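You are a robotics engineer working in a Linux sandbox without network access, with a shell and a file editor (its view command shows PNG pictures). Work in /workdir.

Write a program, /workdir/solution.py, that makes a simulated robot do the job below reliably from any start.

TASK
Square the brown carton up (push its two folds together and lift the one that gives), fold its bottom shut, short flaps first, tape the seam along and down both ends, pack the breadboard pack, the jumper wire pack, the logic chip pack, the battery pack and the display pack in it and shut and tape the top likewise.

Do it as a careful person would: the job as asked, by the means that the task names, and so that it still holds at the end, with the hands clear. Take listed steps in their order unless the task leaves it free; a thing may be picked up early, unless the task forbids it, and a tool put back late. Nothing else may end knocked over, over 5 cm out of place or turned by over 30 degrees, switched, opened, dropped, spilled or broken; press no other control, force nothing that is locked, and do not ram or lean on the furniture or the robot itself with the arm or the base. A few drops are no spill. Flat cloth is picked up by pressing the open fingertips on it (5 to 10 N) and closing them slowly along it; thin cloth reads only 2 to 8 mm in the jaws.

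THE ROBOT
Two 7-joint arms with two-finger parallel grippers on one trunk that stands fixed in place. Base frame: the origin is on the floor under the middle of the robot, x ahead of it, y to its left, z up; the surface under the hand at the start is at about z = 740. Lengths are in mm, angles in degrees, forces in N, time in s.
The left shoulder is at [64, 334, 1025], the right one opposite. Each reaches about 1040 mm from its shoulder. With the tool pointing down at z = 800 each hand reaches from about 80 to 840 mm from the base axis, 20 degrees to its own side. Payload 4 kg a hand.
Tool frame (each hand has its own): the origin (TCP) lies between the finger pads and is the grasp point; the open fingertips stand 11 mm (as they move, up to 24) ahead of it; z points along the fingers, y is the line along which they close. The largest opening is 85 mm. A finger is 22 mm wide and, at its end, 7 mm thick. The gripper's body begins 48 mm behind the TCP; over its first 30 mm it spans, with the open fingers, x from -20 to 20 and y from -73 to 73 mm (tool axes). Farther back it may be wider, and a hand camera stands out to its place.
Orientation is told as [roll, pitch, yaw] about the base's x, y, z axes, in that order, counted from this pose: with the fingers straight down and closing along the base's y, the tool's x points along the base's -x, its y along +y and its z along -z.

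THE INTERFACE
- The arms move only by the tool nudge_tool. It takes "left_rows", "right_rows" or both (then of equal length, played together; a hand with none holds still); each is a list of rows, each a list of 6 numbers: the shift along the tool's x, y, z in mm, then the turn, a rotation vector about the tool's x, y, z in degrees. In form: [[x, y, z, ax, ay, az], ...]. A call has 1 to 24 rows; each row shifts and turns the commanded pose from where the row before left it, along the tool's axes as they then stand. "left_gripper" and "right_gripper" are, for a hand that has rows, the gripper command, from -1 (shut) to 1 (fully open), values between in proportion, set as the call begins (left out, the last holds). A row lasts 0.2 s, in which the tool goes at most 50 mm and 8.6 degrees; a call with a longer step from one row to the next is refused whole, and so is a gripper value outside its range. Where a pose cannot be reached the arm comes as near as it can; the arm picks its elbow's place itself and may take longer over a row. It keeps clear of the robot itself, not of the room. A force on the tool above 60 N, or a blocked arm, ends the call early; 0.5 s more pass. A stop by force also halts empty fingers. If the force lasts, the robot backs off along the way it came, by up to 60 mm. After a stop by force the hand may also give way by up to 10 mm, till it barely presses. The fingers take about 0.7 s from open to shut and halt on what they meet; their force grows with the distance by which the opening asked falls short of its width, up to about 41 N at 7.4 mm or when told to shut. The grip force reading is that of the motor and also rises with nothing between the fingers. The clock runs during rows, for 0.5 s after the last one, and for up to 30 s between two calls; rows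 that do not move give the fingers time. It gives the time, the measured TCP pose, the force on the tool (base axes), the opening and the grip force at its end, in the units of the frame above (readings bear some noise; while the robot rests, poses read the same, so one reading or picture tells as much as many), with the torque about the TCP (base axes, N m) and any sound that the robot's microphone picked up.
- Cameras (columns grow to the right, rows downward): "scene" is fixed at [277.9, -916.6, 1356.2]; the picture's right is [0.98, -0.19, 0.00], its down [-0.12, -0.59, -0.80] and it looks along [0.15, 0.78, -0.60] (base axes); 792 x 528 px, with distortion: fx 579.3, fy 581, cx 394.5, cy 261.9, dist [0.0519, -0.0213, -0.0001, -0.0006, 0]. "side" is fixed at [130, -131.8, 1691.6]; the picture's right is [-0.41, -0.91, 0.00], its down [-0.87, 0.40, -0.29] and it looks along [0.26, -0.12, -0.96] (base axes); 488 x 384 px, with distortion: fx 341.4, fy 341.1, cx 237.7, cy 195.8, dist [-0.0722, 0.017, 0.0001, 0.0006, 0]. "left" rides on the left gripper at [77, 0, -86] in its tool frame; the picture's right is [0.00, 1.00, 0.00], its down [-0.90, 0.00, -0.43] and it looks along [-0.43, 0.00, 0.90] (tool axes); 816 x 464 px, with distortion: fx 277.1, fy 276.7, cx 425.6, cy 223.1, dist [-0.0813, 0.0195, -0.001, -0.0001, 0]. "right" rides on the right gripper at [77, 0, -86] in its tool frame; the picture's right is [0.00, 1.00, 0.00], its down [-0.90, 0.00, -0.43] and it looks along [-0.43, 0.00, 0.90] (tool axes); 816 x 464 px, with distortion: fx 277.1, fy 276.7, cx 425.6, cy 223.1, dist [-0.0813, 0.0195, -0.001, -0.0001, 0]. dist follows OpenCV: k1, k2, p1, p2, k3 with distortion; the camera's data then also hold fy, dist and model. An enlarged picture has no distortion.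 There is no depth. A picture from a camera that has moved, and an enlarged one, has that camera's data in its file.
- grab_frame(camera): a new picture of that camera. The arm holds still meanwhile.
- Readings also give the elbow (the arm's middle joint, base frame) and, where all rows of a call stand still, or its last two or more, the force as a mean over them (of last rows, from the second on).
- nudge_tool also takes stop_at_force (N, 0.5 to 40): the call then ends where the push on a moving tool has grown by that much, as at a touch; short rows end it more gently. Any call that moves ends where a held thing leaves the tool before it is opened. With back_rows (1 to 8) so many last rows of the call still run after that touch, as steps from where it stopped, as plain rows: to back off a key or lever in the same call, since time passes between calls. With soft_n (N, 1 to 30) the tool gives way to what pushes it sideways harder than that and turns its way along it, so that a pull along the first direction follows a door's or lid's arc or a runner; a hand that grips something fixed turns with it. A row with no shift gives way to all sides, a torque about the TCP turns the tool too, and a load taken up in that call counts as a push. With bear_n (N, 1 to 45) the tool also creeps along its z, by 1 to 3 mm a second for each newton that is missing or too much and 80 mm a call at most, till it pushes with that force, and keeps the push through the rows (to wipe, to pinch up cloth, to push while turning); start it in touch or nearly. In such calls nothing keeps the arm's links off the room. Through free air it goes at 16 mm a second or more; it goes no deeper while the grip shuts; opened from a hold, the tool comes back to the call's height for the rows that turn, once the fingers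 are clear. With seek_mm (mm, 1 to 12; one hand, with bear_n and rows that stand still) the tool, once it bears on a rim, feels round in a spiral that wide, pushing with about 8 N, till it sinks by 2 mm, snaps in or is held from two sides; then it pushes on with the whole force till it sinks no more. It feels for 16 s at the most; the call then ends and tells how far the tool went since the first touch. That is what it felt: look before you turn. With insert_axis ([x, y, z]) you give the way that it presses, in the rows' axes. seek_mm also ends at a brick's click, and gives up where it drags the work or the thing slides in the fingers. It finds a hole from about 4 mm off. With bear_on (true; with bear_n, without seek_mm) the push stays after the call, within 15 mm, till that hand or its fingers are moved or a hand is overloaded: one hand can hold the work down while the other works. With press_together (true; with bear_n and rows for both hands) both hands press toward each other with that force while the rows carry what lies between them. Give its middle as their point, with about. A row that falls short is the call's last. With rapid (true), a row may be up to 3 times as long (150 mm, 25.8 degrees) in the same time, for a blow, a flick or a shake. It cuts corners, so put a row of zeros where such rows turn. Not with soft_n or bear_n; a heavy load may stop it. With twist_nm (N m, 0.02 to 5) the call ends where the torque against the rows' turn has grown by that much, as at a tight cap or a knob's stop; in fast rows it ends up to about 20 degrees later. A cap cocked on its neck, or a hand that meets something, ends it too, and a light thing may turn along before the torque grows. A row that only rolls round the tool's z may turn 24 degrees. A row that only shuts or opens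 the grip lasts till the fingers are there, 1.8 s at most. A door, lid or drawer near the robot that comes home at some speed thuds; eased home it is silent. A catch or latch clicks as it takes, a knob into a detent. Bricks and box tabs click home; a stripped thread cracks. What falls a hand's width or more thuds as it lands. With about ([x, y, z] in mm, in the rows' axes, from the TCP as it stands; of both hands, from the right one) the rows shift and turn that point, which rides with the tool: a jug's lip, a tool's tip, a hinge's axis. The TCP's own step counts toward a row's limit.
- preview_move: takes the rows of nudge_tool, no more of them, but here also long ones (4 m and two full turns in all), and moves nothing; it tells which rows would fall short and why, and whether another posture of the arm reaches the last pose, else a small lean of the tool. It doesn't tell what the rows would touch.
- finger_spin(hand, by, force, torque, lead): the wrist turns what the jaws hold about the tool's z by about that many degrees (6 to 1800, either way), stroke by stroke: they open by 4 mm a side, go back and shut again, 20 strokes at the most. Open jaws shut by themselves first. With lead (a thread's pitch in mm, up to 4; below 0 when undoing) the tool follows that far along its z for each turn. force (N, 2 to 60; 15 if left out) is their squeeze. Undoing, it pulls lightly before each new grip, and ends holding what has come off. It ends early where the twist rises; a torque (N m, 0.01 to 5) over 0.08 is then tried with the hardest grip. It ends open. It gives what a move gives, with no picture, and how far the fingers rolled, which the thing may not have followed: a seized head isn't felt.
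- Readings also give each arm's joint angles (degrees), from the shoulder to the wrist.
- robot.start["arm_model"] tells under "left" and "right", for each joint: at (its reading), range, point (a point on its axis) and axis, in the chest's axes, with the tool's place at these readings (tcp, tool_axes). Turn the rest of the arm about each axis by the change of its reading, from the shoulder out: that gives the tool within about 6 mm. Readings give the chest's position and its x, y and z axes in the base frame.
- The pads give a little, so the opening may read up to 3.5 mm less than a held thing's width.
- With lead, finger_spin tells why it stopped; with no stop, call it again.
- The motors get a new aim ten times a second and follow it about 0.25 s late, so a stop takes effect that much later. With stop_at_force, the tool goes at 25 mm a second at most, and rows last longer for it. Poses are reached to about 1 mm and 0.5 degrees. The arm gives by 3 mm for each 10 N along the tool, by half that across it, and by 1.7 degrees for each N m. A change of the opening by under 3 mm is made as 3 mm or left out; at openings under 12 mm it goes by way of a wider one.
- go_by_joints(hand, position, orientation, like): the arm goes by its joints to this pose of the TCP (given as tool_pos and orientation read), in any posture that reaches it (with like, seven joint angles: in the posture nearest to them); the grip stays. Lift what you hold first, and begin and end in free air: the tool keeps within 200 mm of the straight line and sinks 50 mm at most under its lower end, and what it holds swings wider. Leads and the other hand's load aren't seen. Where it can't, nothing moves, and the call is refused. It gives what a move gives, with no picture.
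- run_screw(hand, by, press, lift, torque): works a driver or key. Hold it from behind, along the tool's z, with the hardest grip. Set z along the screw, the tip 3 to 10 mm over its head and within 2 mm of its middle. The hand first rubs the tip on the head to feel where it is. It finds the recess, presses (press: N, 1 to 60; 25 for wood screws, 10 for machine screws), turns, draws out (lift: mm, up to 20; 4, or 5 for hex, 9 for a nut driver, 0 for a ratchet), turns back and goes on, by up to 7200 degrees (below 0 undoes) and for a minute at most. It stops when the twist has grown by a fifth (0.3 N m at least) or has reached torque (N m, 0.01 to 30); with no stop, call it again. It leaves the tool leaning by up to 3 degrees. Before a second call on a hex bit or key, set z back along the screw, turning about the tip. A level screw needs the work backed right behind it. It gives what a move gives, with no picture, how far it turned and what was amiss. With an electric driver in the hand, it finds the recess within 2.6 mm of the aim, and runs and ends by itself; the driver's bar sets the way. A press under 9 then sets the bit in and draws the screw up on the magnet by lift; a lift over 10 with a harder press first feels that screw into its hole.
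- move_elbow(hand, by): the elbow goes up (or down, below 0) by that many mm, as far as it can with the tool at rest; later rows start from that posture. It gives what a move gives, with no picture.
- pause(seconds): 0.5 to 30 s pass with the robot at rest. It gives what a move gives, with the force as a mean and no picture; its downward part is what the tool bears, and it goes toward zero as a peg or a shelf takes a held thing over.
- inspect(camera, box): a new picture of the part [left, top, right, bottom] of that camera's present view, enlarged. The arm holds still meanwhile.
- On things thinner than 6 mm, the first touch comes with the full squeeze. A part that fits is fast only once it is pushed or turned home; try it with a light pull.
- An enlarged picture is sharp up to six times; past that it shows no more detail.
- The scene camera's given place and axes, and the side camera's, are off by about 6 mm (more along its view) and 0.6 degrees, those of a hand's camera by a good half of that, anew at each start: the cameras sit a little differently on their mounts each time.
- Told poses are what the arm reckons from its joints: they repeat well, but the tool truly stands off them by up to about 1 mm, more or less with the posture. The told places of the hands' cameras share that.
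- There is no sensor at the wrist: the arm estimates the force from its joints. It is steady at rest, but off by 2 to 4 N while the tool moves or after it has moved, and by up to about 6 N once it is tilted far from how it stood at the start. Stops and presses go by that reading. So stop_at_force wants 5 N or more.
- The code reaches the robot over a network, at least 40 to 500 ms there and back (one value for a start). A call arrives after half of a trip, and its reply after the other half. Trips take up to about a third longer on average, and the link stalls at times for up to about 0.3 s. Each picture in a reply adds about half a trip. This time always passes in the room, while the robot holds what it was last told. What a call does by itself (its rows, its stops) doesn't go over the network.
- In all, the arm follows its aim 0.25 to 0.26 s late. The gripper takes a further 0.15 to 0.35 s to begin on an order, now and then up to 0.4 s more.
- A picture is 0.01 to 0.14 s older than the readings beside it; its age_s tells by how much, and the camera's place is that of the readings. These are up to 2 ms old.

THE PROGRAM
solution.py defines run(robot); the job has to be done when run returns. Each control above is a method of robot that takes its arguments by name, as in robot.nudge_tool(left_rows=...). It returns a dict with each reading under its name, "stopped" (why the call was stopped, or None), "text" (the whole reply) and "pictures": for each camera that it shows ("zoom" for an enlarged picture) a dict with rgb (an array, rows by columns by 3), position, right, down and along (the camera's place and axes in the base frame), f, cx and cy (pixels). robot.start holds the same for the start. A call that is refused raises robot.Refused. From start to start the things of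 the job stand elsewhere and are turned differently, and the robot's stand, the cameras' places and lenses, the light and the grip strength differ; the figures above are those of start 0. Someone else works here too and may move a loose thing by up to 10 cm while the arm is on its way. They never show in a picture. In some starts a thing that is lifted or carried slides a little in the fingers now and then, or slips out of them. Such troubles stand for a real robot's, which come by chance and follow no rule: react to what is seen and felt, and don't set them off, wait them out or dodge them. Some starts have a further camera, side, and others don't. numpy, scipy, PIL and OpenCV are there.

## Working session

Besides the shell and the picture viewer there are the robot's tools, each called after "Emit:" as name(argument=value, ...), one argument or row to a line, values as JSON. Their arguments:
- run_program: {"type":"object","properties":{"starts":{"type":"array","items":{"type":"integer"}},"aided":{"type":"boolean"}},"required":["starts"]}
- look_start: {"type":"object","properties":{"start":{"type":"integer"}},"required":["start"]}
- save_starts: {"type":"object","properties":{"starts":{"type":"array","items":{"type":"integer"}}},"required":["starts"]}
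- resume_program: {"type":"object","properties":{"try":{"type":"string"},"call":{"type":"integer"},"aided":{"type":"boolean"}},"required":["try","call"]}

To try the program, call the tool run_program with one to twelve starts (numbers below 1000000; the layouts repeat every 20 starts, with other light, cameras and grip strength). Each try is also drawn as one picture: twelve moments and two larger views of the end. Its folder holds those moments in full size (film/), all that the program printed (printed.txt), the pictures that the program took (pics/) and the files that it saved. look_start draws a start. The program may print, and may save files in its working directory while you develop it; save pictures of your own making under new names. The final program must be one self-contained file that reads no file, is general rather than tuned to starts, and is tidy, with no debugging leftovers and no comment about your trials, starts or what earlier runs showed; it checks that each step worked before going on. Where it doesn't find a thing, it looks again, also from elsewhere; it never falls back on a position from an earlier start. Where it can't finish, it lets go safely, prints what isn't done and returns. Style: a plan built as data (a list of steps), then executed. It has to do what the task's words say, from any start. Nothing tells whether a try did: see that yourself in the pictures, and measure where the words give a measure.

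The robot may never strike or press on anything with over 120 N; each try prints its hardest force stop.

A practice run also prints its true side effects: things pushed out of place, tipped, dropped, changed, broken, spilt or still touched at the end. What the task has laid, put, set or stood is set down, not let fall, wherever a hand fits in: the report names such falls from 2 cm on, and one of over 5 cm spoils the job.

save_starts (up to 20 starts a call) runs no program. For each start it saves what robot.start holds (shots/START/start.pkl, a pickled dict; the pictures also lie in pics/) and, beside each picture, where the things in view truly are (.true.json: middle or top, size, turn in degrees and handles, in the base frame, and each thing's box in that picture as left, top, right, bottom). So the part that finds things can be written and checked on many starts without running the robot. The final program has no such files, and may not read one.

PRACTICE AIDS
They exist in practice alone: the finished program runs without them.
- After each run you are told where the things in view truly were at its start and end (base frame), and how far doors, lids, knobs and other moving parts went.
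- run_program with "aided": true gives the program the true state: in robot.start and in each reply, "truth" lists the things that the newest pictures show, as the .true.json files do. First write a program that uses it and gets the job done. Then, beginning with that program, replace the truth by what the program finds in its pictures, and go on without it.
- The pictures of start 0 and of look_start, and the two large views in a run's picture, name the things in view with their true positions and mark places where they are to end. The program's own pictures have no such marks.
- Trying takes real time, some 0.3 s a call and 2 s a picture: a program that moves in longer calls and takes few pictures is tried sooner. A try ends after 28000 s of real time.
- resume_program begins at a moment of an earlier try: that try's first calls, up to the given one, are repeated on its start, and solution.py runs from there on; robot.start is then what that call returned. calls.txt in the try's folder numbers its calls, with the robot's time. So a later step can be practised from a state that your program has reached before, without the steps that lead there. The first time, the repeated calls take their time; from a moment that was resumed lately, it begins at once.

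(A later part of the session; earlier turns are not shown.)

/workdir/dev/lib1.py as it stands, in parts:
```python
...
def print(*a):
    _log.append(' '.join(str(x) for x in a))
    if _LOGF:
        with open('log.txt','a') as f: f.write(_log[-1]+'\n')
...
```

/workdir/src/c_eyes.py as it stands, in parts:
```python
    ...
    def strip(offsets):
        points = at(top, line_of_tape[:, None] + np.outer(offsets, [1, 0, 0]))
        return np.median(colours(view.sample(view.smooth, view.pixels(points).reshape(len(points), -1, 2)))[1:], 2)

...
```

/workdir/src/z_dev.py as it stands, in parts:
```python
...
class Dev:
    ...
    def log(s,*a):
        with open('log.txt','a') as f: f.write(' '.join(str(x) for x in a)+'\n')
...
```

View /workdir/runs/047_start0/film.png

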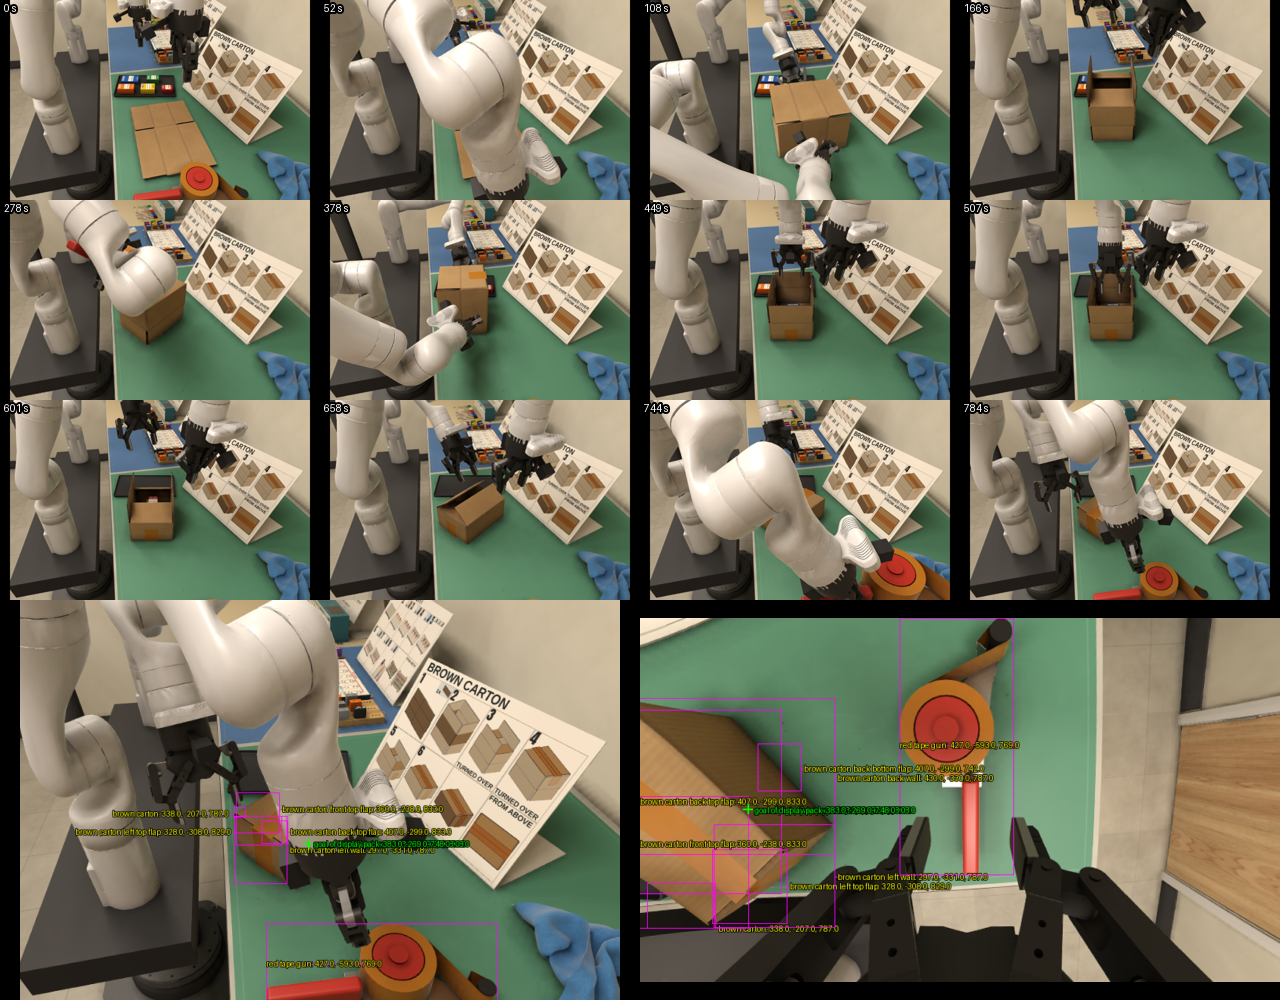

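```bash
cd /workdir && tail -22 runs/047_start14/log.txt | cut -c1-230; echo; for s in 0 4 9; do echo S$s; awk '/== 1 /{f=1} /== 2 /{f=0} f' runs/047_start$s/log.txt | grep -v "held thing" | cut -c1-150; done
```

```text
  TXT#111 stopped in row 3 (right hand): the held thing left the tool; the commanded pose is now the measured one
  carton #115 0 of 0.73/0.98 at (409.2,-239.9) yaw -13.5 moved (-1.0,-0.3) skew -86.3 flaps [ 0. -0. -0.  0.] err (0.7,0.6,0.7)
pressed #119 t131 |l d(-0.8,-0.1,-0.3) F(0,1,0) w85 |r d(0.4,-0.1,9.2) F(-2,-2,25) w86 | lw=2
slid #120 t132 |l d(-0.8,-0.1,-0.3) F(0,1,0) w85 |r d(1.5,0.0,8.6) F(-2,-1,23) w86 | lw=2
  carton #124 0 of 0.75/0.98 at (408.7,-239.6) yaw -12.8 moved (-0.5,0.3) skew -86.4 flaps [ 0. -0. -0.  0.] err (0.7,0.9,0.5)
pressed #128 t139 |l d(-0.3,0.0,-0.0) F(-0,1,2) w85 |r d(0.2,0.1,9.1) F(-3,-1,26) w86 | lw=2
slid #129 t140 |l d(-0.3,-0.1,-0.0) F(-0,1,2) w85 |r d(1.6,0.5,8.7) F(-0,-2,22) w86 | lw=2
TROUBLE the flat carton did not slide clear of the tray ['square_carton:1114', 'make_room:1096']
trouble #130 t142 |l d(-0.0,-0.2,-0.1) F(-0,1,2) w85 |r d(0.2,0.1,-0.8) F(-1,-1,-0) w85 | lw=2 [51.6, 13.9, 0.8, 115.0, 16.8, 42.6, -62.2] [-8.1, 32.9, -30.8, 120.3, 29.4, 34.2, -51.2]
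  carton #137 0 of 0.73/0.98 at (408.6,-239.4) yaw -12.3 moved (-0.2,0.3) skew -86.3 flaps [ 0. -0. -0.  0.] err (1.1,0.6,0.7)
pressed #141 t153 |l d(-1.1,0.3,0.2) F(0,0,3) w85 |r d(0.4,-0.3,9.2) F(-3,-4,24) w86 | lw=2
slid #142 t154 |l d(-1.1,0.4,0.2) F(0,0,3) w85 |r d(1.7,-0.2,8.9) F(-2,-4,23) w86 | lw=2
  carton #146 0 of 0.73/0.98 at (407.4,-239.1) yaw -11.7 moved (-1.1,0.3) skew -86.4 flaps [ 0. -0. -0.  0.] err (0.9,0.9,0.7)
down #151 t164 |l d(0.0,0.6,-0.4) F(0,1,1) w44 |r d(-1.2,-0.3,1.9) F(-1,-1,2) w44 | lw=2
a30 #152 t169 |l d(2.9,8.0,-0.1) F(2,11,4) w44 |r d(-2.4,-3.7,2.1) F(-2,-8,0) w44 | lw=12
a90 #153 t171 |l d(4.4,10.5,-2.3) F(2,16,1) w45 |r d(-2.0,-2.9,12.4) F(0,-8,28) w45 | lw=83
  TXT#154 stopped in row 3 (right hand): the held thing left the tool; the commanded pose is now the measured one
a135 #157 t181 |l d(0.5,-0.3,-1.0) F(1,0,1) w44 |r d(0.4,1.2,0.4) F(2,-1,2) w44 | lw=26
released #159 t192 |l d(0.5,-0.3,-1.0) F(1,0,1) w44 |r d(0.2,1.1,0.3) F(1,-1,-2) w44 | lw=26
  carton #162 3 of 0.25/0.72 0.38/0.84 0.44/0.81 0.84/0.95 at (403.8,-261.9) yaw -12.1 moved (0.3,-3.9) skew -61.4 flaps [ 0.  0.  0. -0.] err (0.3,0.1,1.4)
TROUBLE the carton has not stayed square ['square_carton:1166']
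trouble #163 t200 |l d(0.5,0.4,0.1) F(2,0,0) w85 |r d(0.1,1.0,-0.3) F(1,-1,0) w44 | C(417,-196,742)y-102 t0 lw=26 [4.4, 16.0, -53.5, 112.7, 4.7, 19.0, 13.7] [-42.8, 25.3, -32.8, 77.4, 4.7, 86.1, -58.6]

S0
== 1 square the carton up (after call 4, t21)
  carton #7 0 of 0.75/0.97 at (428.5,-349.9) yaw 0.6 moved (1.2,3.4) skew -85.9 flaps [-0. -0. -0.  0.] err (2.0,1.6,1.2)
  gun #10 (429.4,-592.5) -4 err (2.4,0.5) -0.3
  J#11 right [-91  39 -44 130 -35  -1  90]
  gun #12 (429.0,-592.4) -4 err (2.0,0.6) -0.4
gun #17 t41 |l d(-0.2,-0.4,-0.8) F(-3,-2,1) w85 |r d(-0.2,0.1,-0.4) F(-0,-0,-3) w22 M-0.15 | lw=2
  grip #20 (-4.1,-2.1,-38.6) lean 40.7
  TXT#22 stopped in row 6 (right hand): touch
down #22 t47 |l d(0.0,0.0,0.0) F(-2,-3,-0) w85 |r d(0.0,0.0,0.0) F(0,-1,-3) w22 M-0.11 | lw=2 (1.2,0.4,1.1)
  gun #25 (433.8,-713.6) -1 err (2.8,0.4) -0.8
  carton #28 0 of 0.75/0.98 at (428.8,-349.7) yaw 0.6 moved (0.3,0.2) skew -85.9 flaps [-0. -0. -0. -0.] err (2.3,1.8,1.2)
down #33 t63 |l d(-0.5,0.3,0.4) F(-3,-2,0) w44 |r d(-0.5,0.2,-0.7) F(1,0,1) w44 | lw=2
a30 #34 t68 |l d(1.8,6.9,0.0) F(-2,8,3) w44 |r d(0.5,-5.9,1.4) F(-0,-10,1) w44 | lw=13
a90 #35 t71 |l d(-1.1,0.8,-1.3) F(-2,-1,-5) w44 |r d(0.2,-1.6,1.5) F(1,-2,9) w44 | lw=94
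  TXT#38 stopped in row 7 (right hand): touch
a135 #38 t80 |l d(0.0,0.0,0.0) F(-3,-0,-2) w44 |r d(0.0,0.0,0.0) F(2,-0,4) w44 | lw=135
released #40 t92 |l d(0.1,0.1,-0.2) F(-2,-0,-2) w44 |r d(0.0,-0.4,0.4) F(1,1,3) w44 | 
  carton #43 0 of 0.90/0.98 0.46/0.85 0.15/0.78 0.27/0.78 at (426.8,-336.3) yaw 0.4 moved (-2.0,13.5) skew 1.7 flaps [ 0. -5. -0.  0.] err (-0.2,-0.8,
S4
== 1 square the carton up (after call 4, t21)
  carton #7 0 of 0.73/0.98 at (412.4,-348.3) yaw 5.4 moved (1.8,1.4) skew -85.9 flaps [ 0. -0. -0. -0.] err (1.4,0.2,1.3)
  gun #10 (401.0,-631.8) 3 err (2.0,0.2) -0.7
  gun #12 (400.4,-631.2) 3 err (1.4,0.8) -0.8
gun #17 t39 |l d(-0.2,-1.2,-0.0) F(-0,-1,2) w85 |r d(-1.7,0.3,0.3) F(-1,0,-4) w22 M-0.12 | lw=2
  grip #20 (2.4,-1.5,-15.6) lean 37.5
  TXT#22 stopped in row 6 (right hand): touch
down #22 t44 |l d(0.0,0.0,0.0) F(-0,-0,2) w85 |r d(0.0,0.0,0.0) F(-0,-0,-2) w22 M-0.03 | lw=2 (-1.5,-0.3,1.5)
  gun #25 (401.3,-719.4) -1 err (2.3,0.6) -0.5
  carton #28 0 of 0.70/0.98 at (412.4,-348.0) yaw 5.4 moved (0.0,0.3) skew -85.9 flaps [ 0. -0. -0. -0.] err (1.4,0.5,1.3)
pressed #32 t55 |l d(-0.5,-0.2,0.1) F(-0,0,2) w85 |r d(2.6,-0.6,9.1) F(-5,-0,27) w86 | lw=2
slid #33 t57 |l d(-0.8,0.2,0.3) F(-0,-0,2) w85 |r d(4.6,4.9,8.4) F(-2,9,23) w87 | lw=2
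  carton #38 0 of 0.73/0.98 at (412.2,-359.5) yaw 5.7 moved (-0.2,6.7) skew -86.3 flaps [ 0. -0. -0. -0.] err (0.7,0.0,0.8)
pressed #42 t65 |l d(-0.5,0.2,-0.1) F(0,0,2) w85 |r d(-0.1,-0.7,9.1) F(-6,-0,26) w86 | lw=2
slid #43 t66 |l d(-0.4,0.3,-0.1) F(0,0,2) w85 |r d(0.4,3.1,8.7) F(-5,6,23) w86 | lw=2
  carton #47 0 of 0.72/0.98 at (412.2,-360.4) yaw 5.7 moved (0.0,5.1) skew -85.9 flaps [ 0. -0. -0.  0.] err (0.7,0.1,1.2)
down #52 t76 |l d(-0.2,-0.0,-0.2) F(0,-1,2) w44 |r d(0.0,-0.2,0.4) F(-2,0,2) w44 | lw=2
a30 #53 t81 |l d(1.2,6.5,0.2) F(-4,12,5) w44 |r d(0.8,-6.1,2.3) F(-0,-8,2) w44 | lw=13
a90 #54 t84 |l d(-0.6,0.6,-1.2) F(-2,1,-2) w44 |r d(-0.4,-0.8,2.3) F(-2,-2,4) w44 | lw=93
  TXT#57 stopped in row 7 (right hand): touch
a135 #57 t92 |l d(0.0,0.0,0.0) F(0,-2,-0) w44 |r d(0.0,0.0,0.0) F(-2,1,2) w44 | lw=135
released #59 t104 |l d(0.0,-0.1,0.0) F(0,-2,-0) w44 |r d(0.9,-0.3,0.1) F(-3,-0,-0) w44 | 
  carton #62 0 of 0.97/0.97 0.35/0.83 0.98/0.97 0.47/0.85 at (410.5,-345.4) yaw 5.6 moved (-1.7,15.0) skew 1.5 flaps [ 0. -3.  0.  0.] err (0.5,0.6,-0
S9
== 1 square the carton up (after call 4, t22)
  carton #7 0 of 0.72/0.97 at (482.4,-327.1) yaw 3.6 moved (-0.6,0.0) skew -86.5 flaps [ 0. -0. -0.  0.] err (-0.6,-0.1,0.5)
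  gun #10 (467.0,-595.5) -24 err (-0.0,0.5) -0.3
  J#11 right [-66  33 -30 135 -21 -16  42]
  gun #12 (467.5,-595.1) -24 err (0.5,0.9) -0.3
gun #17 t38 |l d(-0.9,-0.7,0.1) F(1,1,-0) w85 |r d(1.1,-0.8,0.2) F(-1,1,-4) w22 M0.07 | lw=2
  grip #20 (-1.2,-0.8,-1.2) lean 32.6
  TXT#22 stopped in row 6 (right hand): touch
down #22 t43 |l d(0.0,0.0,0.0) F(1,2,-1) w85 |r d(0.0,0.0,0.0) F(-1,1,-2) w22 M0.01 | lw=2 (0.4,-1.2,0.9)
  gun #25 (468.2,-663.6) -0 err (0.2,1.4) -0.3
  carton #28 0 of 0.74/0.97 at (482.2,-326.5) yaw 3.6 moved (-0.2,0.6) skew -86.2 flaps [ 0. -0. -0.  0.] err (-0.8,0.5,0.8)
down #33 t57 |l d(-0.1,0.2,0.1) F(1,-0,0) w44 |r d(0.4,0.7,0.6) F(0,0,-1) w44 | lw=2
a30 #34 t62 |l d(0.4,6.6,-0.2) F(-0,9,2) w44 |r d(1.2,-5.7,2.1) F(0,-8,-0) w44 | lw=16
a90 #35 t65 |l d(0.4,8.8,-2.2) F(-1,13,-1) w45 |r d(1.4,-2.6,11.8) F(-1,-4,22) w44 | lw=85
  TXT#38 stopped in row 8 (right hand): touch
a135 #38 t74 |l d(0.0,0.0,0.0) F(1,-1,2) w44 |r d(0.0,0.0,0.0) F(-1,2,1) w44 | lw=135
released #40 t86 |l d(0.0,0.0,-0.1) F(1,-0,2) w44 |r d(-0.8,0.0,1.2) F(-0,1,-0) w44 | 
  carton #43 0 of 0.92/0.96 0.37/0.83 0.40/0.95 0.44/0.84 at (482.2,-296.2) yaw 3.4 moved (-0.0,30.4) skew 1.7 flaps [ 0. -5. -0.  0.]
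```

```bash
cd /workdir && grep -h "^a90" runs/047*/log.txt runs/044*/log.txt | cut -c1-120; echo; awk '/== 9 /{f=1} f' runs/047_start11/log.txt | cut -c1-190 | head -34; grep -c "moved #" runs/047*/log.txt; grep "moved #" runs/047_start{0,4,5,8,9,10}/log.txt | cut -c10-50 | tr '\n' ';'
```

```text
a90 #35 t71 |l d(-1.1,0.8,-1.3) F(-2,-1,-5) w44 |r d(0.2,-1.6,1.5) F(1,-2,9) w44 | lw=94
a90 #35 t77 |l d(-0.3,0.6,-1.0) F(-1,3,-1) w44 |r d(-0.2,-0.8,1.1) F(0,-2,4) w44 | lw=94
a90 #35 t61 |l d(-0.3,6.2,-2.2) F(-1,12,-2) w44 |r d(1.6,-2.6,10.7) F(6,-7,22) w44 | C(555,-333,746)y-79 t3 lw=86
a90 #153 t171 |l d(4.4,10.5,-2.3) F(2,16,1) w45 |r d(-2.0,-2.9,12.4) F(0,-8,28) w45 | lw=83
a90 #54 t84 |l d(-0.6,0.6,-1.2) F(-2,1,-2) w44 |r d(-0.4,-0.8,2.3) F(-2,-2,4) w44 | lw=93
a90 #113 t142 |l d(-1.3,0.7,-1.4) F(-2,2,-3) w44 |r d(1.3,-0.8,2.1) F(-1,-1,5) w44 | C(477,-283,747)y-64 t3 lw=92
a90 #35 t77 |l d(0.2,-1.0,-0.3) F(1,1,2) w44 |r d(2.1,-1.5,1.2) F(-0,-2,5) w44 | lw=94
a90 #35 t65 |l d(0.4,8.8,-2.2) F(-1,13,-1) w45 |r d(1.4,-2.6,11.8) F(-1,-4,22) w44 | lw=85
a90 #35 t72 |l d(-0.1,0.6,-0.4) F(2,3,-4) w44 |r d(0.1,0.9,2.9) F(-0,0,5) w44 | C(480,-263,748)y-86 t3 lw=93
a90 #34 t65 |l d(-0.2,2.5,-0.9) F(2,4,-2) w44 |r d(1.1,0.3,6.6) F(2,-2,14) w44 | C(486,-254,747)y-85 t3

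== 9 pack the breadboard pack (after call 195, t390)
pinched #199 t397 |l d(-0.1,-1.3,-0.4) F(-2,-0,1) w85 |r d(0.7,1.4,-0.9) F(-1,1,0) w4 | C(468,-196,787)y-4 t90 lw=88
  carton #205 0 of 0.83/0.93 at (466.9,-238.5) yaw -12.2 moved (-1.1,-0.1) skew 2.0 flaps [-0. -1.  1. -0.] err (-0.1,-0.0,0.8)
  pack #208 bread (597.4,-46.2,753.0) off (69.3,-54.9,7.0) err (-0.6,-2.2,0.0) -0.1 [0.93, 0.68]
  pack #210 bread (597.8,-45.0,753.0) off (0.4,1.1,0.0) err (-0.2,-1.0,0.0) -0.2 [0.95, 0.77]
  pack #212 bread (598.7,-44.3,753.0) off (0.9,0.8,0.0) err (0.7,-0.3,0.0) -0.2 [0.95, 0.73]
grip breadboard pack #215 t424 |l d(-2.4,0.7,0.5) F(-0,3,4) w55 |r d(2.6,-0.2,-1.0) F(-0,3,1) w40 | C(391,-225,787)y78 t90
  pack #220 bread (474.9,-209.1,928.0) off (0.9,-6.0,3.3) err (0.9,-4.1,3.0) 0.2 [0.95, 0.68]
over #220 t430 |l d(-0.7,1.0,-0.8) F(-1,2,-0) w55 |r d(2.7,-0.2,-1.1) F(0,2,0) w40 | C(391,-225,787)y78 t90 (-0.9,6.0,-3.3)
  TXT#222 stopped in row 6 (left hand): touch
set #222 t436 |l d(0.0,0.0,0.0) F(1,2,1) w55 |r d(0.0,0.0,0.0) F(1,2,1) w40 | C(391,-225,787)y78 t90 (-1.2,1.4,3.5)
  pack #225 bread (470.9,-199.2,756.6) off (-3.4,5.2,0.0) err (-1.1,-0.2,0.6) -0.4 [0.93, 0.75]
== 10 pack the jumper wire pack (after call 225, t440)
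  pack #228 jumpe (621.7,37.2,758.0) off (93.6,28.5,12.0) err (0.7,-0.8,0.0) 0.0 [0.85, 0.88]
  pack #230 jumpe (621.0,39.0,758.0) off (-0.8,1.8,0.0) err (-0.0,1.0,0.0) -0.5 [0.92, 0.98]
  pack #232 jumpe (620.3,38.6,758.0) off (-0.7,-0.4,0.0) err (-0.7,0.6,0.0) -0.2 [0.88, 0.62]
grip jumper wire pack #235 t457 |l d(-0.9,-0.4,-1.0) F(-1,1,0) w44 |r d(0.0,-0.1,0.0) F(2,2,0) w40 | C(391,-225,787)y78 t90
  moved #240 1777
TROUBLE the carton has been moved ['pack:1346', 'check_unmoved:1024']
trouble #240 t468 |l d(1.2,-0.7,0.3) F(-1,3,0) w44 |r d(-0.1,-0.1,0.0) F(2,3,2) w40 | C(364,-308,787)y81 t90 lw=88 [58.2, 60.9, 28.1, 28.6, -37.0, 85.4, -122.9] [-10.8, 30.3, 12.2, 63.2, -13
  TXT#247 stopped in row 8 (left hand): touch
set #247 t485 |l d(0.0,0.0,0.0) F(-2,2,1) w44 |r d(0.0,0.0,0.0) F(2,3,-0) w46 | C(364,-308,787)y81 t90 (-0.6,-0.2,-0.5)
  moved #250 2142
  carton #253 0 of 0.63/0.85 at (439.2,-317.7) yaw -9.8 moved (-27.7,-79.1) skew 2.3 flaps [-0. -1.  1.  1.] err (-0.8,0.8,0.8)
  carton #257 0 of 0.71/0.86 at (440.4,-318.0) yaw -9.8 moved (1.1,-0.3) skew 2.3 flaps [-0. -1.  1.  1.] err (0.4,0.5,0.8)
pinched #262 t508 |l d(-0.8,1.4,-0.6) F(0,0,0) w85 |r d(-0.4,0.5,-0.0) F(1,2,-1) w4 | C(364,-307,787)y80 t90 lw=88
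  carton #268 0 of 0.82/0.86 at (467.5,-238.4) yaw -12.4 moved (-0.5,0.1) skew 2.4 flaps [-0. -1.  1.  1.] err (-1.0,0.1,0.8)
  pack #271 jumpe (620.8,39.2,758.0) off (0.5,0.6,0.0) err (-0.2,0.2,0.0) -0.3 [0.89, 1.0]
  pack #273 jumpe (620.5,39.3,758.0) off (-0.3,0.1,0.0) err (-0.5,0.3,0.0) -0.1 [0.9, 0.68]
grip jumper wire pack #276 t532 |l d(-0.5,0.7,0.0) F(-0,1,0) w44 |r d(-0.2,0.3,-0.3) F(1,1,-0) w40 | C(393,-225,787)y78 t90
  moved #281 1855
TROUBLE the carton has been moved ['pack:1346', 'check_unmoved:1024']
trouble #281 t543 |l d(-1.6,0.0,0.1) F(0,3,0) w44 |r d(-0.2,0.3,-0.3) F(2,1,0) w40 | C(367,-315,787)y80 t90 [59.2, 60.0, 29.8, 31.0, -38.5, 84.4, -121.3] [-9.9, 29.7, 13.9, 64.2, -14.2, 93.7
  TXT#288 stopped in row 8 (left hand): touch
runs/047_start0/log.txt:0
runs/047_start10/log.txt:0
runs/047_start11/log.txt:8
runs/047_start14/log.txt:0
runs/047_start4/log.txt:0
runs/047_start5/log.txt:2
runs/047_start8/log.txt:5
runs/047_start9/log.txt:1
start5/log.txt:  moved #343 90;start5/log.txt:  moved #363 91;start8/log.txt:  moved #266 106;start8/log.txt:  moved #287 101;start8/log.txt:  moved #299 104;start8/log.txt:  moved #306 109;start8/log.txt:  moved #319 99;start9/log.txt:  moved #301 393;
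```

```bash
cd /workdir && grep -B3 -A5 "moved #301" runs/047_start9/log.txt | cut -c1-170; echo; grep -B4 -A6 "TROUBLE" runs/047_start8/log.txt | cut -c1-330; echo; grep -B7 -A3 "TROUBLE the jumper" runs/047_start10/log.txt | cut -c1-200 | head -40
```

```text
set #297 t530 |l d(0.0,0.0,0.0) F(0,-1,-1) w41 |r d(0.0,0.0,0.0) F(-1,0,-1) w40 | C(344,-222,787)y78 t90 (-0.1,0.7,4.3)
  pack #300 logic (408.8,-287.1,787.6) off (-0.1,1.4,0.0) err (-0.2,1.9,0.6) -0.7 [0.86, 0.87]
== 12 pack the battery pack (after call 300, t533)
  moved #301 393
  carton #304 0 of 0.91/0.81 at (420.1,-236.7) yaw -11.9 moved (0.3,-0.1) skew 1.1 flaps [-0.  0.  1. -0.] err (0.6,-0.2,0.8)
  pack #307 batte (551.7,59.0,757.0) off (39.4,3.0,11.0) err (0.7,0.0,0.0) -0.1 [0.95, 0.96]
  pack #309 batte (550.9,58.0,757.0) off (-0.8,-1.0,0.0) err (-0.1,-1.0,0.0) -0.0 [0.96, 0.89]
  pack #311 batte (550.8,58.3,757.0) off (-0.1,0.3,0.0) err (-0.2,-0.7,0.0) -0.2 [1.0, 0.75]
grip battery pack #314 t552 |l d(-0.7,-0.6,1.1) F(-2,1,3) w50 |r d(-0.4,0.0,-0.1) F(-1,1,-1) w40 | C(344,-222,787)y78 t90

  pack #272 batte (311.2,216.4,757.0) off (-0.1,-0.8,0.0) err (0.2,-0.6,0.0) -0.2 [1.02, 0.75]
grip battery pack #275 t587 |l d(-0.9,-1.0,0.7) F(1,1,1) w50 |r d(0.0,0.0,0.0) F(0,0,0) w40 | C(308,-223,787)y78 t90 lw=88
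  J#278 left [175 -51  90 103  52  81   7]
  TXT#278 left hand out of reach, approached as far as the arm can: row 5 (row 5: joint 1 at its end (1 is at the shoulder); short by 28.0 mm and 0.0 degrees)
TROUBLE a pose was out of reach ['pack:1345', 'move:259']
trouble #278 t593 |l d(0.0,0.0,0.0) F(0,-0,-1) w50 |r d(0.0,-0.1,0.0) F(-0,0,-0) w40 | C(308,-223,787)y78 t90 lw=88 [175.4, -50.7, 90.3, 103.3, 51.5, 81.3, 7.2] [-17.0, 18.2, 4.9, 81.5, -9.1, 87.2, -47.2]
  TXT#284 stopped in row 7 (left hand): touch
set #284 t604 |l d(0.0,0.0,0.0) F(1,-0,1) w50 |r d(0.0,0.0,0.0) F(-0,-0,-0) w46 | C(308,-223,787)y78 t90 lw=88 (1.1,0.6,0.8)
  moved #287 101
  pack #290 batte (312.0,218.1,757.0) off (0.7,1.7,0.0) err (-0.0,0.1,0.0) -0.2 [0.98, 0.96]
  pack #292 batte (311.9,218.2,757.0) off (-0.1,0.1,0.0) err (-0.1,0.2,0.0) -0.2 [0.98, 0.6]

  pack #223 bread (390.3,-198.8,756.6) off (-1.3,2.2,0.0) err (-0.7,-1.8,0.6) -0.9 [0.98, 0.56]
== 10 pack the jumper wire pack (after call 223, t488)
  pack #226 jumpe (469.0,14.5,758.0) off (25.9,-98.2,12.0) err (1.0,-1.5,0.0) -0.4 [0.8, 0.98]
  pack #228 jumpe (468.9,16.7,758.0) off (-0.2,2.2,0.0) err (0.9,0.7,0.0) -0.4 [0.93, 1.0]
  pack #231 jumpe (468.3,15.4,758.0) off (-0.6,-1.4,0.0) err (0.3,-0.6,0.0) -0.3 [0.92, 0.75]
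  pack #234 jumpe (469.0,16.2,758.0) off (0.7,0.8,0.0) err (1.0,0.2,0.0) -0.5 [0.93, 0.75]
  pack #237 jumpe (468.1,15.5,758.0) off (-0.9,-0.6,0.0) err (0.1,-0.5,0.0) -0.3 [0.95, 0.75]
TROUBLE the jumper wire pack was not found at rest ['pack:1341', 'take_pack:1385']
trouble #237 t520 |l d(0.7,0.0,0.2) F(-0,-0,-1) w58 |r d(0.1,0.0,0.0) F(-1,-1,2) w40 | C(308,-220,787)y78 t90 [47.8, 47.1, 4.8, 78.8, 10.0, 63.4, 50.1] [-17.1, 18.2, 4.7, 81.3, -9.1, 87.3, -47.2]
  pack #244 jumpe (469.2,15.4,758.0) off (1.1,-0.2,0.0) err (1.2,-0.6,0.0) -0.5 [0.9, 1.0]
  pack #246 jumpe (468.4,15.9,758.0) off (-0.8,0.6,0.0) err (0.4,-0.1,0.0) -0.5 [0.93, 0.75]
  pack #249 jumpe (468.4,14.9,758.0) off (0.0,-1.0,0.0) err (0.4,-1.1,0.0) -0.4 [0.94, 0.69]
  pack #252 jumpe (468.6,16.3,758.0) off (0.2,1.3,0.0) err (0.6,0.3,0.0) -0.5 [0.96, 0.75]
TROUBLE the jumper wire pack was not found at rest ['pack:1341', 'take_pack:1385']
trouble #252 t550 |l d(-0.2,0.7,0.2) F(-0,1,0) w58 |r d(-0.1,-0.0,0.1) F(-1,-1,2) w46 | C(308,-220,787)y78 t90 [49.0, 41.7, 32.7, 98.3, -48.0, 52.0, -71.5] [-17.1, 18.2, 4.7, 81.3, -9.1, 87.3, -47.2]
  pack #259 jumpe (467.8,15.1,758.0) off (-0.8,-1.1,0.0) err (-0.2,-0.9,0.0) -0.3 [0.9, 1.0]
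  pack #262 jumpe (468.8,15.3,758.0) off (0.9,0.2,0.0) err (0.8,-0.7,0.0) -0.5 [0.92, 0.51]
```

```bash
cd /workdir && for s in 0 4 5 8 9 10 11; do echo S$s; grep "^  tape #\|TROUBLE" runs/047_start$s/log.txt | grep -v "flat\|moved\|jumper"| cut -c1-70 | tr '\n' ';' ; echo; done; awk '/== 4 /{f=1} /== 5 /{f=0} f' runs/047_start4/log.txt | cut -c1-190
```

```text
S0
  tape #144 0 0.96 [0.18, 0.3, 0.43, 0.49];  tape #146 1 1.00 [0.27, 0.27, 0.29, 0.29];  tape #148 -1 1.00 [0.25, 0.25, 0.3, 0.3];  tape #397 0 1.00 [0.19, 0.27, 0.39, 0.45];  tape #399 1 1.00 [0.28, 0.29, 0.31, 0.32];  tape #401 -1 1.00 [0.28, 0.28, 0.31, 0.32];
S4
TROUBLE the long flaps have not stayed in ['fold_long_flaps:1330'];  tape #188 0 1.00 [0.18, 0.33, 0.48, 0.52];  tape #190 1 1.00 [0.28, 0.28, 0.29, 0.3];  tape #192 -1 0.80 [0.09, 0.21, 0.3, 0.34];  tape #441 0 1.00 [0.19, 0.29, 0.45, 0.5];  tape #443 1 1.00 [0.27, 0.29, 0.31, 0.31];  tape #445 -1 1.00 [0.29, 0.3, 0.32, 0.33];
S5
  tape #222 0 1.00 [0.18, 0.29, 0.47, 0.5];  tape #224 1 1.00 [0.29, 0.3, 0.31, 0.32];  tape #226 -1 1.00 [0.26, 0.27, 0.29, 0.3];  tape #474 0 1.00 [0.2, 0.31, 0.44, 0.48];  tape #476 1 1.00 [0.35, 0.35, 0.36, 0.37];  tape #478 -1 1.00 [0.32, 0.33, 0.36, 0.37];
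S8
  tape #147 0 1.00 [0.17, 0.25, 0.4, 0.44];  tape #149 1 1.00 [0.27, 0.28, 0.29, 0.3];  tape #151 -1 0.90 [0.15, 0.17, 0.22, 0.25];TROUBLE a pose was out of reach ['pack:1345', 'move:259'];  tape #417 0 1.00 [0.2, 0.26, 0.38, 0.43];  tape #419 1 1.00 [0.23, 0.24, 0.25, 0.25];  tape #421 -1 0.90 [0.17, 0.25, 0.27, 0.29];
S9
  tape #145 0 1.00 [0.19, 0.36, 0.48, 0.56];  tape #147 1 0.00 [0.01, 0.01, 0.02, 0.02];TROUBLE the tape is missing on the far end ['tape_seam:1532', 'check_t;  tape #186 0 1.00 [0.22, 0.37, 0.48, 0.56];  tape #188 1 1.00 [0.3, 0.33, 0.36, 0.37];  tape #190 -1 1.00 [0.31, 0.31, 0.35, 0.37];  tape #435 0 1.00 [0.2, 0.33, 0.48, 0.53];  tape #437 1 1.00 [0.31, 0.33, 0.36, 0.37];  tape #439 -1 1.00 [0.37, 0.37, 0.39, 0.4];
S10
  tape #145 0 1.00 [0.2, 0.29, 0.4, 0.44];  tape #147 1 1.00 [0.23, 0.25, 0.26, 0.27];  tape #149 -1 1.00 [0.2, 0.22, 0.23, 0.24];  tape #428 0 1.00 [0.22, 0.28, 0.4, 0.43];  tape #430 1 0.10 [0.01, 0.03, 0.04, 0.06];TROUBLE the tape is missing on the far end ['tape_seam:1532', 'check_t;  tape #471 0 1.00 [0.21, 0.28, 0.4, 0.43];  tape #473 1 0.10 [0.02, 0.03, 0.04, 0.06];TROUBLE the tape is missing on the far end ['tape_seam:1532', 'check_t;  tape #514 0 1.00 [0.22, 0.28, 0.39, 0.43];  tape #516 1 1.00 [0.25, 0.27, 0.28, 0.29];  tape #518 -1 1.00 [0.24, 0.25, 0.28, 0.3];
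S11
  tape #145 0 1.00 [0.22, 0.34, 0.44, 0.46];  tape #147 1 1.00 [0.34, 0.35, 0.36, 0.38];  tape #149 -1 1.00 [0.38, 0.47, 0.71, 0.91];
== 4 fold the long bottom flaps (after call 89, t175)
pinched #93 t184 |l d(-0.7,-0.2,-0.4) F(0,-2,0) w85 |r d(0.6,-0.4,-0.2) F(-1,-0,2) w4 | C(309,-265,861)y-100 t90 lbf=75 rbf=75
  carton #99 0 of 0.57/0.92 at (385.0,-278.8) yaw -55.6 moved (-0.0,0.6) skew 0.8 flaps [-0.  0. 75. 75.] err (-0.5,-0.3,0.0)
bridge #104 t199 |l d(-0.2,0.0,-0.5) F(0,-0,2) w60 |r d(0.2,0.3,-0.1) F(-0,-2,3) w85 | C(343,-215,861)y-145 t90 lbf=92 rbf=92
n20 #105 t202 |l d(0.8,0.1,7.3) F(-2,-1,12) w61 |r d(0.1,0.4,0.2) F(-0,-2,4) w85 | C(345,-217,861)y-145 t90 btf=2 fbf=18 lbf=92 rbf=92
n50 #106 t204 |l d(0.1,0.1,3.4) F(-1,-1,7) w61 |r d(0.1,0.4,0.1) F(-1,-2,3) w85 | C(345,-217,861)y-145 t90 btf=2 fbf=49 lbf=92 rbf=92
n90 #108 t208 |l d(1.6,0.1,10.4) F(-1,0,14) w61 |r d(0.2,0.7,0.1) F(-3,0,5) w60 | C(346,-219,861)y-145 t90 ftf=-2
f68 #110 t212 |l d(-0.4,-0.2,9.9) F(-5,-0,15) w62 |r d(2.4,0.9,1.4) F(5,-0,8) w60 | C(344,-216,861)y-145 t90 bbf=70
  TXT#111 stopped in row 4 (left hand): the held thing left the tool; the commanded pose is now the measured one
f90 #113 t217 |l d(0.0,-0.1,-0.5) F(1,-0,0) w60 |r d(0.2,0.6,4.4) F(-0,-2,18) w61 | C(341,-211,861)y-146 t90 fbf=51
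  carton #118 2 of 0.23/0.91 0.28/0.63 0.71/0.90 0.69/0.86 at (384.2,-276.9) yaw -55.4 moved (-0.7,1.9) skew -1.1 flaps [50. 18. 88. 88.] err (-0.3,0.6,0.0)
TROUBLE the long flaps have not stayed in ['fold_long_flaps:1330']
trouble #119 t228 |l d(0.4,0.1,0.1) F(0,-2,1) w85 |r d(0.1,-0.2,-2.1) F(-1,-2,2) w60 | C(342,-213,861)y-146 t90 bbf=52 fbf=51 ftf=2 lbf=88 rbf=88 [55.7, 27.1, -5.2, 66.9, -2.3, 61.5, 10.8] [
  carton #124 0 of 0.76/0.89 at (383.5,-276.8) yaw -55.4 moved (-0.7,0.1) skew -1.1 flaps [50. 17. 88. 88.] err (-1.0,0.7,0.0)
bridge #129 t238 |l d(0.2,-0.3,-0.4) F(0,-1,2) w60 |r d(-0.1,1.4,5.3) F(-1,-3,15) w86 | C(345,-217,861)y-146 t90 btf=4 fbf=51
n20 #130 t240 |l d(0.2,-0.2,-0.1) F(-0,-1,3) w60 |r d(0.0,1.5,5.3) F(-1,-3,15) w86 | C(345,-217,861)y-146 t90 btf=4 fbf=51
n50 #131 t241 |l d(0.2,-0.0,-0.5) F(0,-1,2) w60 |r d(0.0,1.5,5.3) F(-1,-3,15) w86 | C(345,-217,861)y-146 t90 btf=4 fbf=51
n90 #133 t245 |l d(1.4,-0.1,10.2) F(-1,-0,13) w61 |r d(-0.3,0.4,0.1) F(-2,-2,3) w60 | C(346,-219,861)y-146 t90 bbf=52
f68 #135 t249 |l d(0.9,-0.2,10.2) F(-3,-1,14) w61 |r d(0.2,0.8,0.9) F(1,-0,4) w60 | C(345,-218,861)y-146 t90 bbf=73
  TXT#136 stopped in row 7 (left hand): the held thing left the tool; the commanded pose is now the measured one
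f90 #138 t254 |l d(-0.4,-0.6,0.4) F(0,-1,1) w60 |r d(0.5,-0.1,4.6) F(0,-1,16) w61 | C(342,-214,861)y-146 t90 fbf=53
  carton #143 0 of 0.92/0.94 0.39/0.88 0.18/0.79 0.68/0.86 at (384.4,-278.6) yaw -55.6 moved (0.8,-1.9) skew -1.4 flaps [51. 52. 88. 88.] err (-0.1,0.9,0.0)
```

```bash
cd /workdir && cat > dev/tapelog.py <<'E'
import sys,re,glob
def passes(f):
    cur=None
    for l in open(f):
        w=l.split()
        if l.startswith('straddle'):
            if cur: yield cur
            cur={'id':f.split('/')[1][-7:]+w[1],'tape':[],'grip':[],'snd':[]}
        if cur is None: continue
        if l.startswith('== ') : yield cur; cur=None; continue
        m=re.match(r'(\w+) #\d+ t\d+ \|l d\((.*?)\) F\((.*?)\) w\d+ \|r d\((.*?)\) F\((.*?)\) w(\d+) M(\S+) \|(.*)',l)
        if m: cur[m.group(1)]=dict(d=[float(x) for x in m.group(4).split(',')],F=[float(x) for x in m.group(5).split(',')],M=float(m.group(7)),c=m.group(8))
        if l.startswith('  tape #'): cur['tape'].append(w[3])
        if l.startswith('  grip #'): cur['grip'].append(' '.join(w[2:]).replace('lean ','L'))
        if 'heard' in l: cur['snd'].append(w[0][4:]+':'+re.sub(r'.*heard: ','',l).strip()[:14])
    if cur: yield cur
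for f in sorted(sum((glob.glob('runs/%s/log.txt'%a) for a in sys.argv[1:]),[])):
    for p in passes(f):
        o=p['id']+' '
        for k,ax in (('free',1),('wall',1),('up',1),('corner',2),('half',2),('end',2),('over',1),('down',1),('cut',1)):
            if k in p: o+='%s %.1f/%.2f '%(k[0:2],p[k]['d'][ax],p[k]['M'])
        print(o,p['tape'],p['grip'][:1])
E
python3 dev/tapelog.py '047*'; awk '/^straddle/{f=1} /TROUBLE/{exit} f' runs/047_start9/log.txt | cut -c1-200
```

```text
_start0#116 fr 1.2/-0.13 wa 2.8/0.53 up 2.8/0.61 co 3.4/-0.16 ha 4.3/0.15 en -0.3/1.04 ov -0.5/-0.87 do -0.8/-0.63 cu 0.1/-0.69  ['0.96', '1.00', '1.00'] ['(-1.5,-1.2,0.7) L31.7']
_start0#367 fr 0.6/-0.01 wa 2.3/0.69 up 2.5/0.60 co 2.6/-0.08 ha 3.4/0.14 en -0.5/0.95 ov -1.0/-0.76 do -0.9/-0.89 cu -0.8/-0.82  ['1.00', '1.00', '1.00'] ['(2.4,-1.5,3.4) L31.7']
start10#118 fr 1.3/0.22 wa 2.7/0.85 up 2.7/0.84 co 3.2/0.04 ha 4.3/0.25 en 2.0/0.46 ov -0.2/-0.85 do -0.3/-0.72 cu 0.1/-0.71  ['1.00', '1.00', '1.00'] ['(-0.5,-1.5,-1.1) L32.6']
start10#398 fr 1.3/0.17 wa 3.3/0.84 up 2.9/0.93 co 2.5/-0.11 ha 3.5/0.18 en -0.4/0.40 ov -2.2/-0.84 do -1.4/-0.92 cu -1.3/-0.59  ['1.00', '0.10'] ['(-1.1,-1.8,-32.4) L41.0']
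start10#442 fr -0.5/0.08 wa 1.3/0.88 up 1.2/0.76 co 2.7/0.01 ha 3.4/0.03 en 2.2/0.45 ov -2.5/-1.01 do -1.8/-1.19 cu -1.6/-1.02  ['1.00', '0.10'] ['(-2.7,-1.9,-46.5) L45.6']
start10#485 fr 0.5/0.15 wa 2.5/0.72 up 3.0/0.92 co 2.4/-0.01 ha 3.6/0.13 en 1.0/0.73 ov -2.1/-1.00 do -1.8/-1.03 cu -0.8/-0.94  ['1.00', '1.00', '1.00'] ['(-4.3,-1.7,-55.3) L48.3']
start11#117 fr -1.3/-0.35 wa 1.5/0.43 up 1.4/0.32 co 4.9/-0.61 ha 5.7/-0.35 en -0.2/0.26 ov -1.4/-1.11 do -0.9/-1.48 cu -0.2/-1.02  ['1.00', '1.00', '1.00'] ['(1.1,-0.4,-0.7) L32.6']
_start4#161 fr -1.9/-0.26 wa 0.3/0.34 up -0.4/0.56 co 4.1/-0.56 ha 5.1/-0.42 en -0.6/-0.32 ov -3.1/-1.39 do -3.3/-1.19 cu -3.1/-1.03  ['1.00', '1.00', '0.80'] ['(-0.2,-1.2,-4.6) L33.7']
_start4#411 fr -1.5/-0.34 wa 0.1/0.43 up 0.3/0.41 co 3.1/-0.43 ha 4.1/-0.43 en -1.0/-0.21 ov -1.8/-1.65 do -1.9/-1.57 cu -1.4/-1.43  ['1.00', '1.00', '1.00'] ['(0.9,-1.2,-2.7) L33.2']
_start5#195 fr 0.4/-0.46 wa 2.1/0.50 up 2.2/0.41 co 4.7/-0.45 ha 5.3/-0.27 en -1.0/0.48 ov -1.0/-1.19 do -0.5/-1.29 cu -0.9/-0.73  ['1.00', '1.00', '1.00'] ['(2.8,-0.9,-2.8) L33.7']
_start5#444 fr 0.0/-0.46 wa 1.7/0.25 up 1.4/0.33 co 3.8/-0.26 ha 4.5/-0.29 en -0.5/0.57 ov -1.6/-0.99 do -1.5/-0.97 cu -1.1/-0.93  ['1.00', '1.00', '1.00'] ['(4.4,-0.9,-4.1) L34.2']
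_start8#119 fr -0.2/-0.25 wa 1.7/0.54 up 1.3/0.63 co 4.5/-0.23 ha 5.6/0.07 en -0.3/0.88 ov -1.1/-0.88 do -1.3/-0.83 cu -1.4/-0.78  ['1.00', '1.00', '0.90'] ['(1.9,-1.2,-23.3) L39.7']
_start8#387 fr -0.1/0.03 wa 1.2/0.74 up 1.3/0.52 co 3.7/0.01 ha 4.5/0.04 en -2.0/0.80 ov -1.2/-1.01 do -0.8/-1.13 cu -1.0/-1.21  ['1.00', '1.00', '0.90'] ['(3.5,-1.1,-4.5) L34.2']
_start9#117 fr 2.7/-0.44 wa 3.8/0.04 up 3.7/0.31 co 4.8/-0.34 ha 5.9/-0.17 en 0.3/0.72 ov -1.8/-1.08 do -1.0/-1.07 cu -0.3/-0.86  ['1.00', '0.00'] ['(-0.7,-0.7,0.2) L32.2']
_start9#159 fr -0.1/-0.24 wa 2.1/0.64 up 2.0/0.68 co 4.3/-0.48 ha 5.3/-0.15 en 1.5/0.76 ov -2.2/-1.11 do -1.9/-1.07 cu -1.5/-0.82  ['1.00', '1.00', '1.00'] ['(0.6,-1.3,-8.7) L35.0']
_start9#405 fr -0.2/-0.27 wa 1.5/0.65 up 1.5/0.63 co 3.5/-0.43 ha 4.7/-0.23 en -0.3/0.75 ov -2.5/-0.98 do -1.4/-0.86 cu -1.5/-1.19  ['1.00', '1.00', '1.00'] ['(0.8,-0.9,0.2) L32.1']
straddle #117 t232 |l d(2.9,-1.5,11.1) F(2,1,15) w86 |r d(-0.4,0.0,-0.4) F(-1,-1,-5) w22 M-0.02 | C(373,-165,861)y-145 t90 bbf=89
  J#119 right [ -4  49  -4  48 -47 114 -61]
  grip #120 (-0.7,-0.7,0.2) lean 32.2
free #121 t239 |l d(2.6,-1.0,10.5) F(1,2,14) w86 |r d(2.0,2.7,0.9) F(1,3,-6) w22 M-0.44 | C(373,-165,861)y-145 t90
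wall #122 t241 |l d(2.6,-1.0,10.5) F(1,2,14) w86 |r d(2.7,3.8,0.9) F(1,6,-5) w22 M0.04 | C(373,-165,861)y-145 t90
up #123 t242 |l d(2.5,-1.0,10.4) F(1,2,14) w86 |r d(3.4,3.7,0.7) F(0,4,-6) w22 M0.31 | C(373,-165,861)y-145 t90
  TXT#124 heard: rip
corner #124 t246 |l d(2.5,-0.8,10.3) F(2,2,14) w86 |r d(2.4,2.4,4.8) F(1,3,2) w22 M-0.34 | C(373,-165,861)y-145 t90
  TXT#125 heard: rip, rip
half #125 t248 |l d(2.4,-0.8,10.3) F(2,2,14) w86 |r d(1.9,3.0,5.9) F(0,5,6) w22 M-0.17 | C(373,-165,861)y-145 t90
  TXT#126 stopped in row 3 (left hand): the held thing left the tool; the commanded pose is now the measured one
  J#128 left [ 68  27  12 115  24  -8 -29]
  grip #130 (-0.7,-0.9,1.8) lean 31.6
anchor #130 t254 |l d(2.5,0.0,11.8) F(-3,4,17) w86 |r d(0.2,0.1,5.4) F(1,4,8) w22 M-0.41 | C(374,-166,861)y-145 t90
  TXT#131 heard: rip, rip, rip, rip
  TXT#132 heard: rip
end #132 t261 |l d(3.0,0.0,11.8) F(-1,3,17) w86 |r d(-0.0,0.2,0.3) F(1,3,3) w22 M0.72 | C(374,-167,861)y-145 t90
  TXT#133 heard: rip
over #133 t265 |l d(3.6,0.7,11.9) F(1,4,16) w86 |r d(0.3,-1.8,-2.0) F(-0,-4,-4) w22 M-1.08 | C(375,-167,861)y-145 t90
  TXT#134 heard: rip
down #134 t267 |l d(3.6,1.2,11.9) F(0,4,17) w86 |r d(0.0,-1.0,-1.9) F(-0,-4,-4) w22 M-1.07 | C(375,-166,861)y-145 t90
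  TXT#135 heard: snap
cut #135 t270 |l d(3.3,1.2,11.8) F(-0,4,17) w86 |r d(-0.5,-0.3,-1.4) F(1,-3,-5) w22 M-0.86 | C(375,-166,861)y-145 t90
  J#137 right [-49  17  -1 107 -24 115  12]
away #139 t276 |l d(-0.3,0.3,0.2) F(-2,-0,-0) w85 |r d(-1.0,0.7,-1.4) F(-1,1,-4) w22 M-0.24 | C(373,-164,861)y-145 t90
  carton #143 0 of 0.71/0.95 0.80/0.94 at (416.7,-227.2) yaw -55.0 moved (1.0,0.4) skew -1.7 flaps [90. 90. 90. 90.] err (0.7,0.3,0.0)
  tape #145 0 1.00 [0.19, 0.36, 0.48, 0.56]
  tape #147 1 0.00 [0.01, 0.01, 0.02, 0.02]
```

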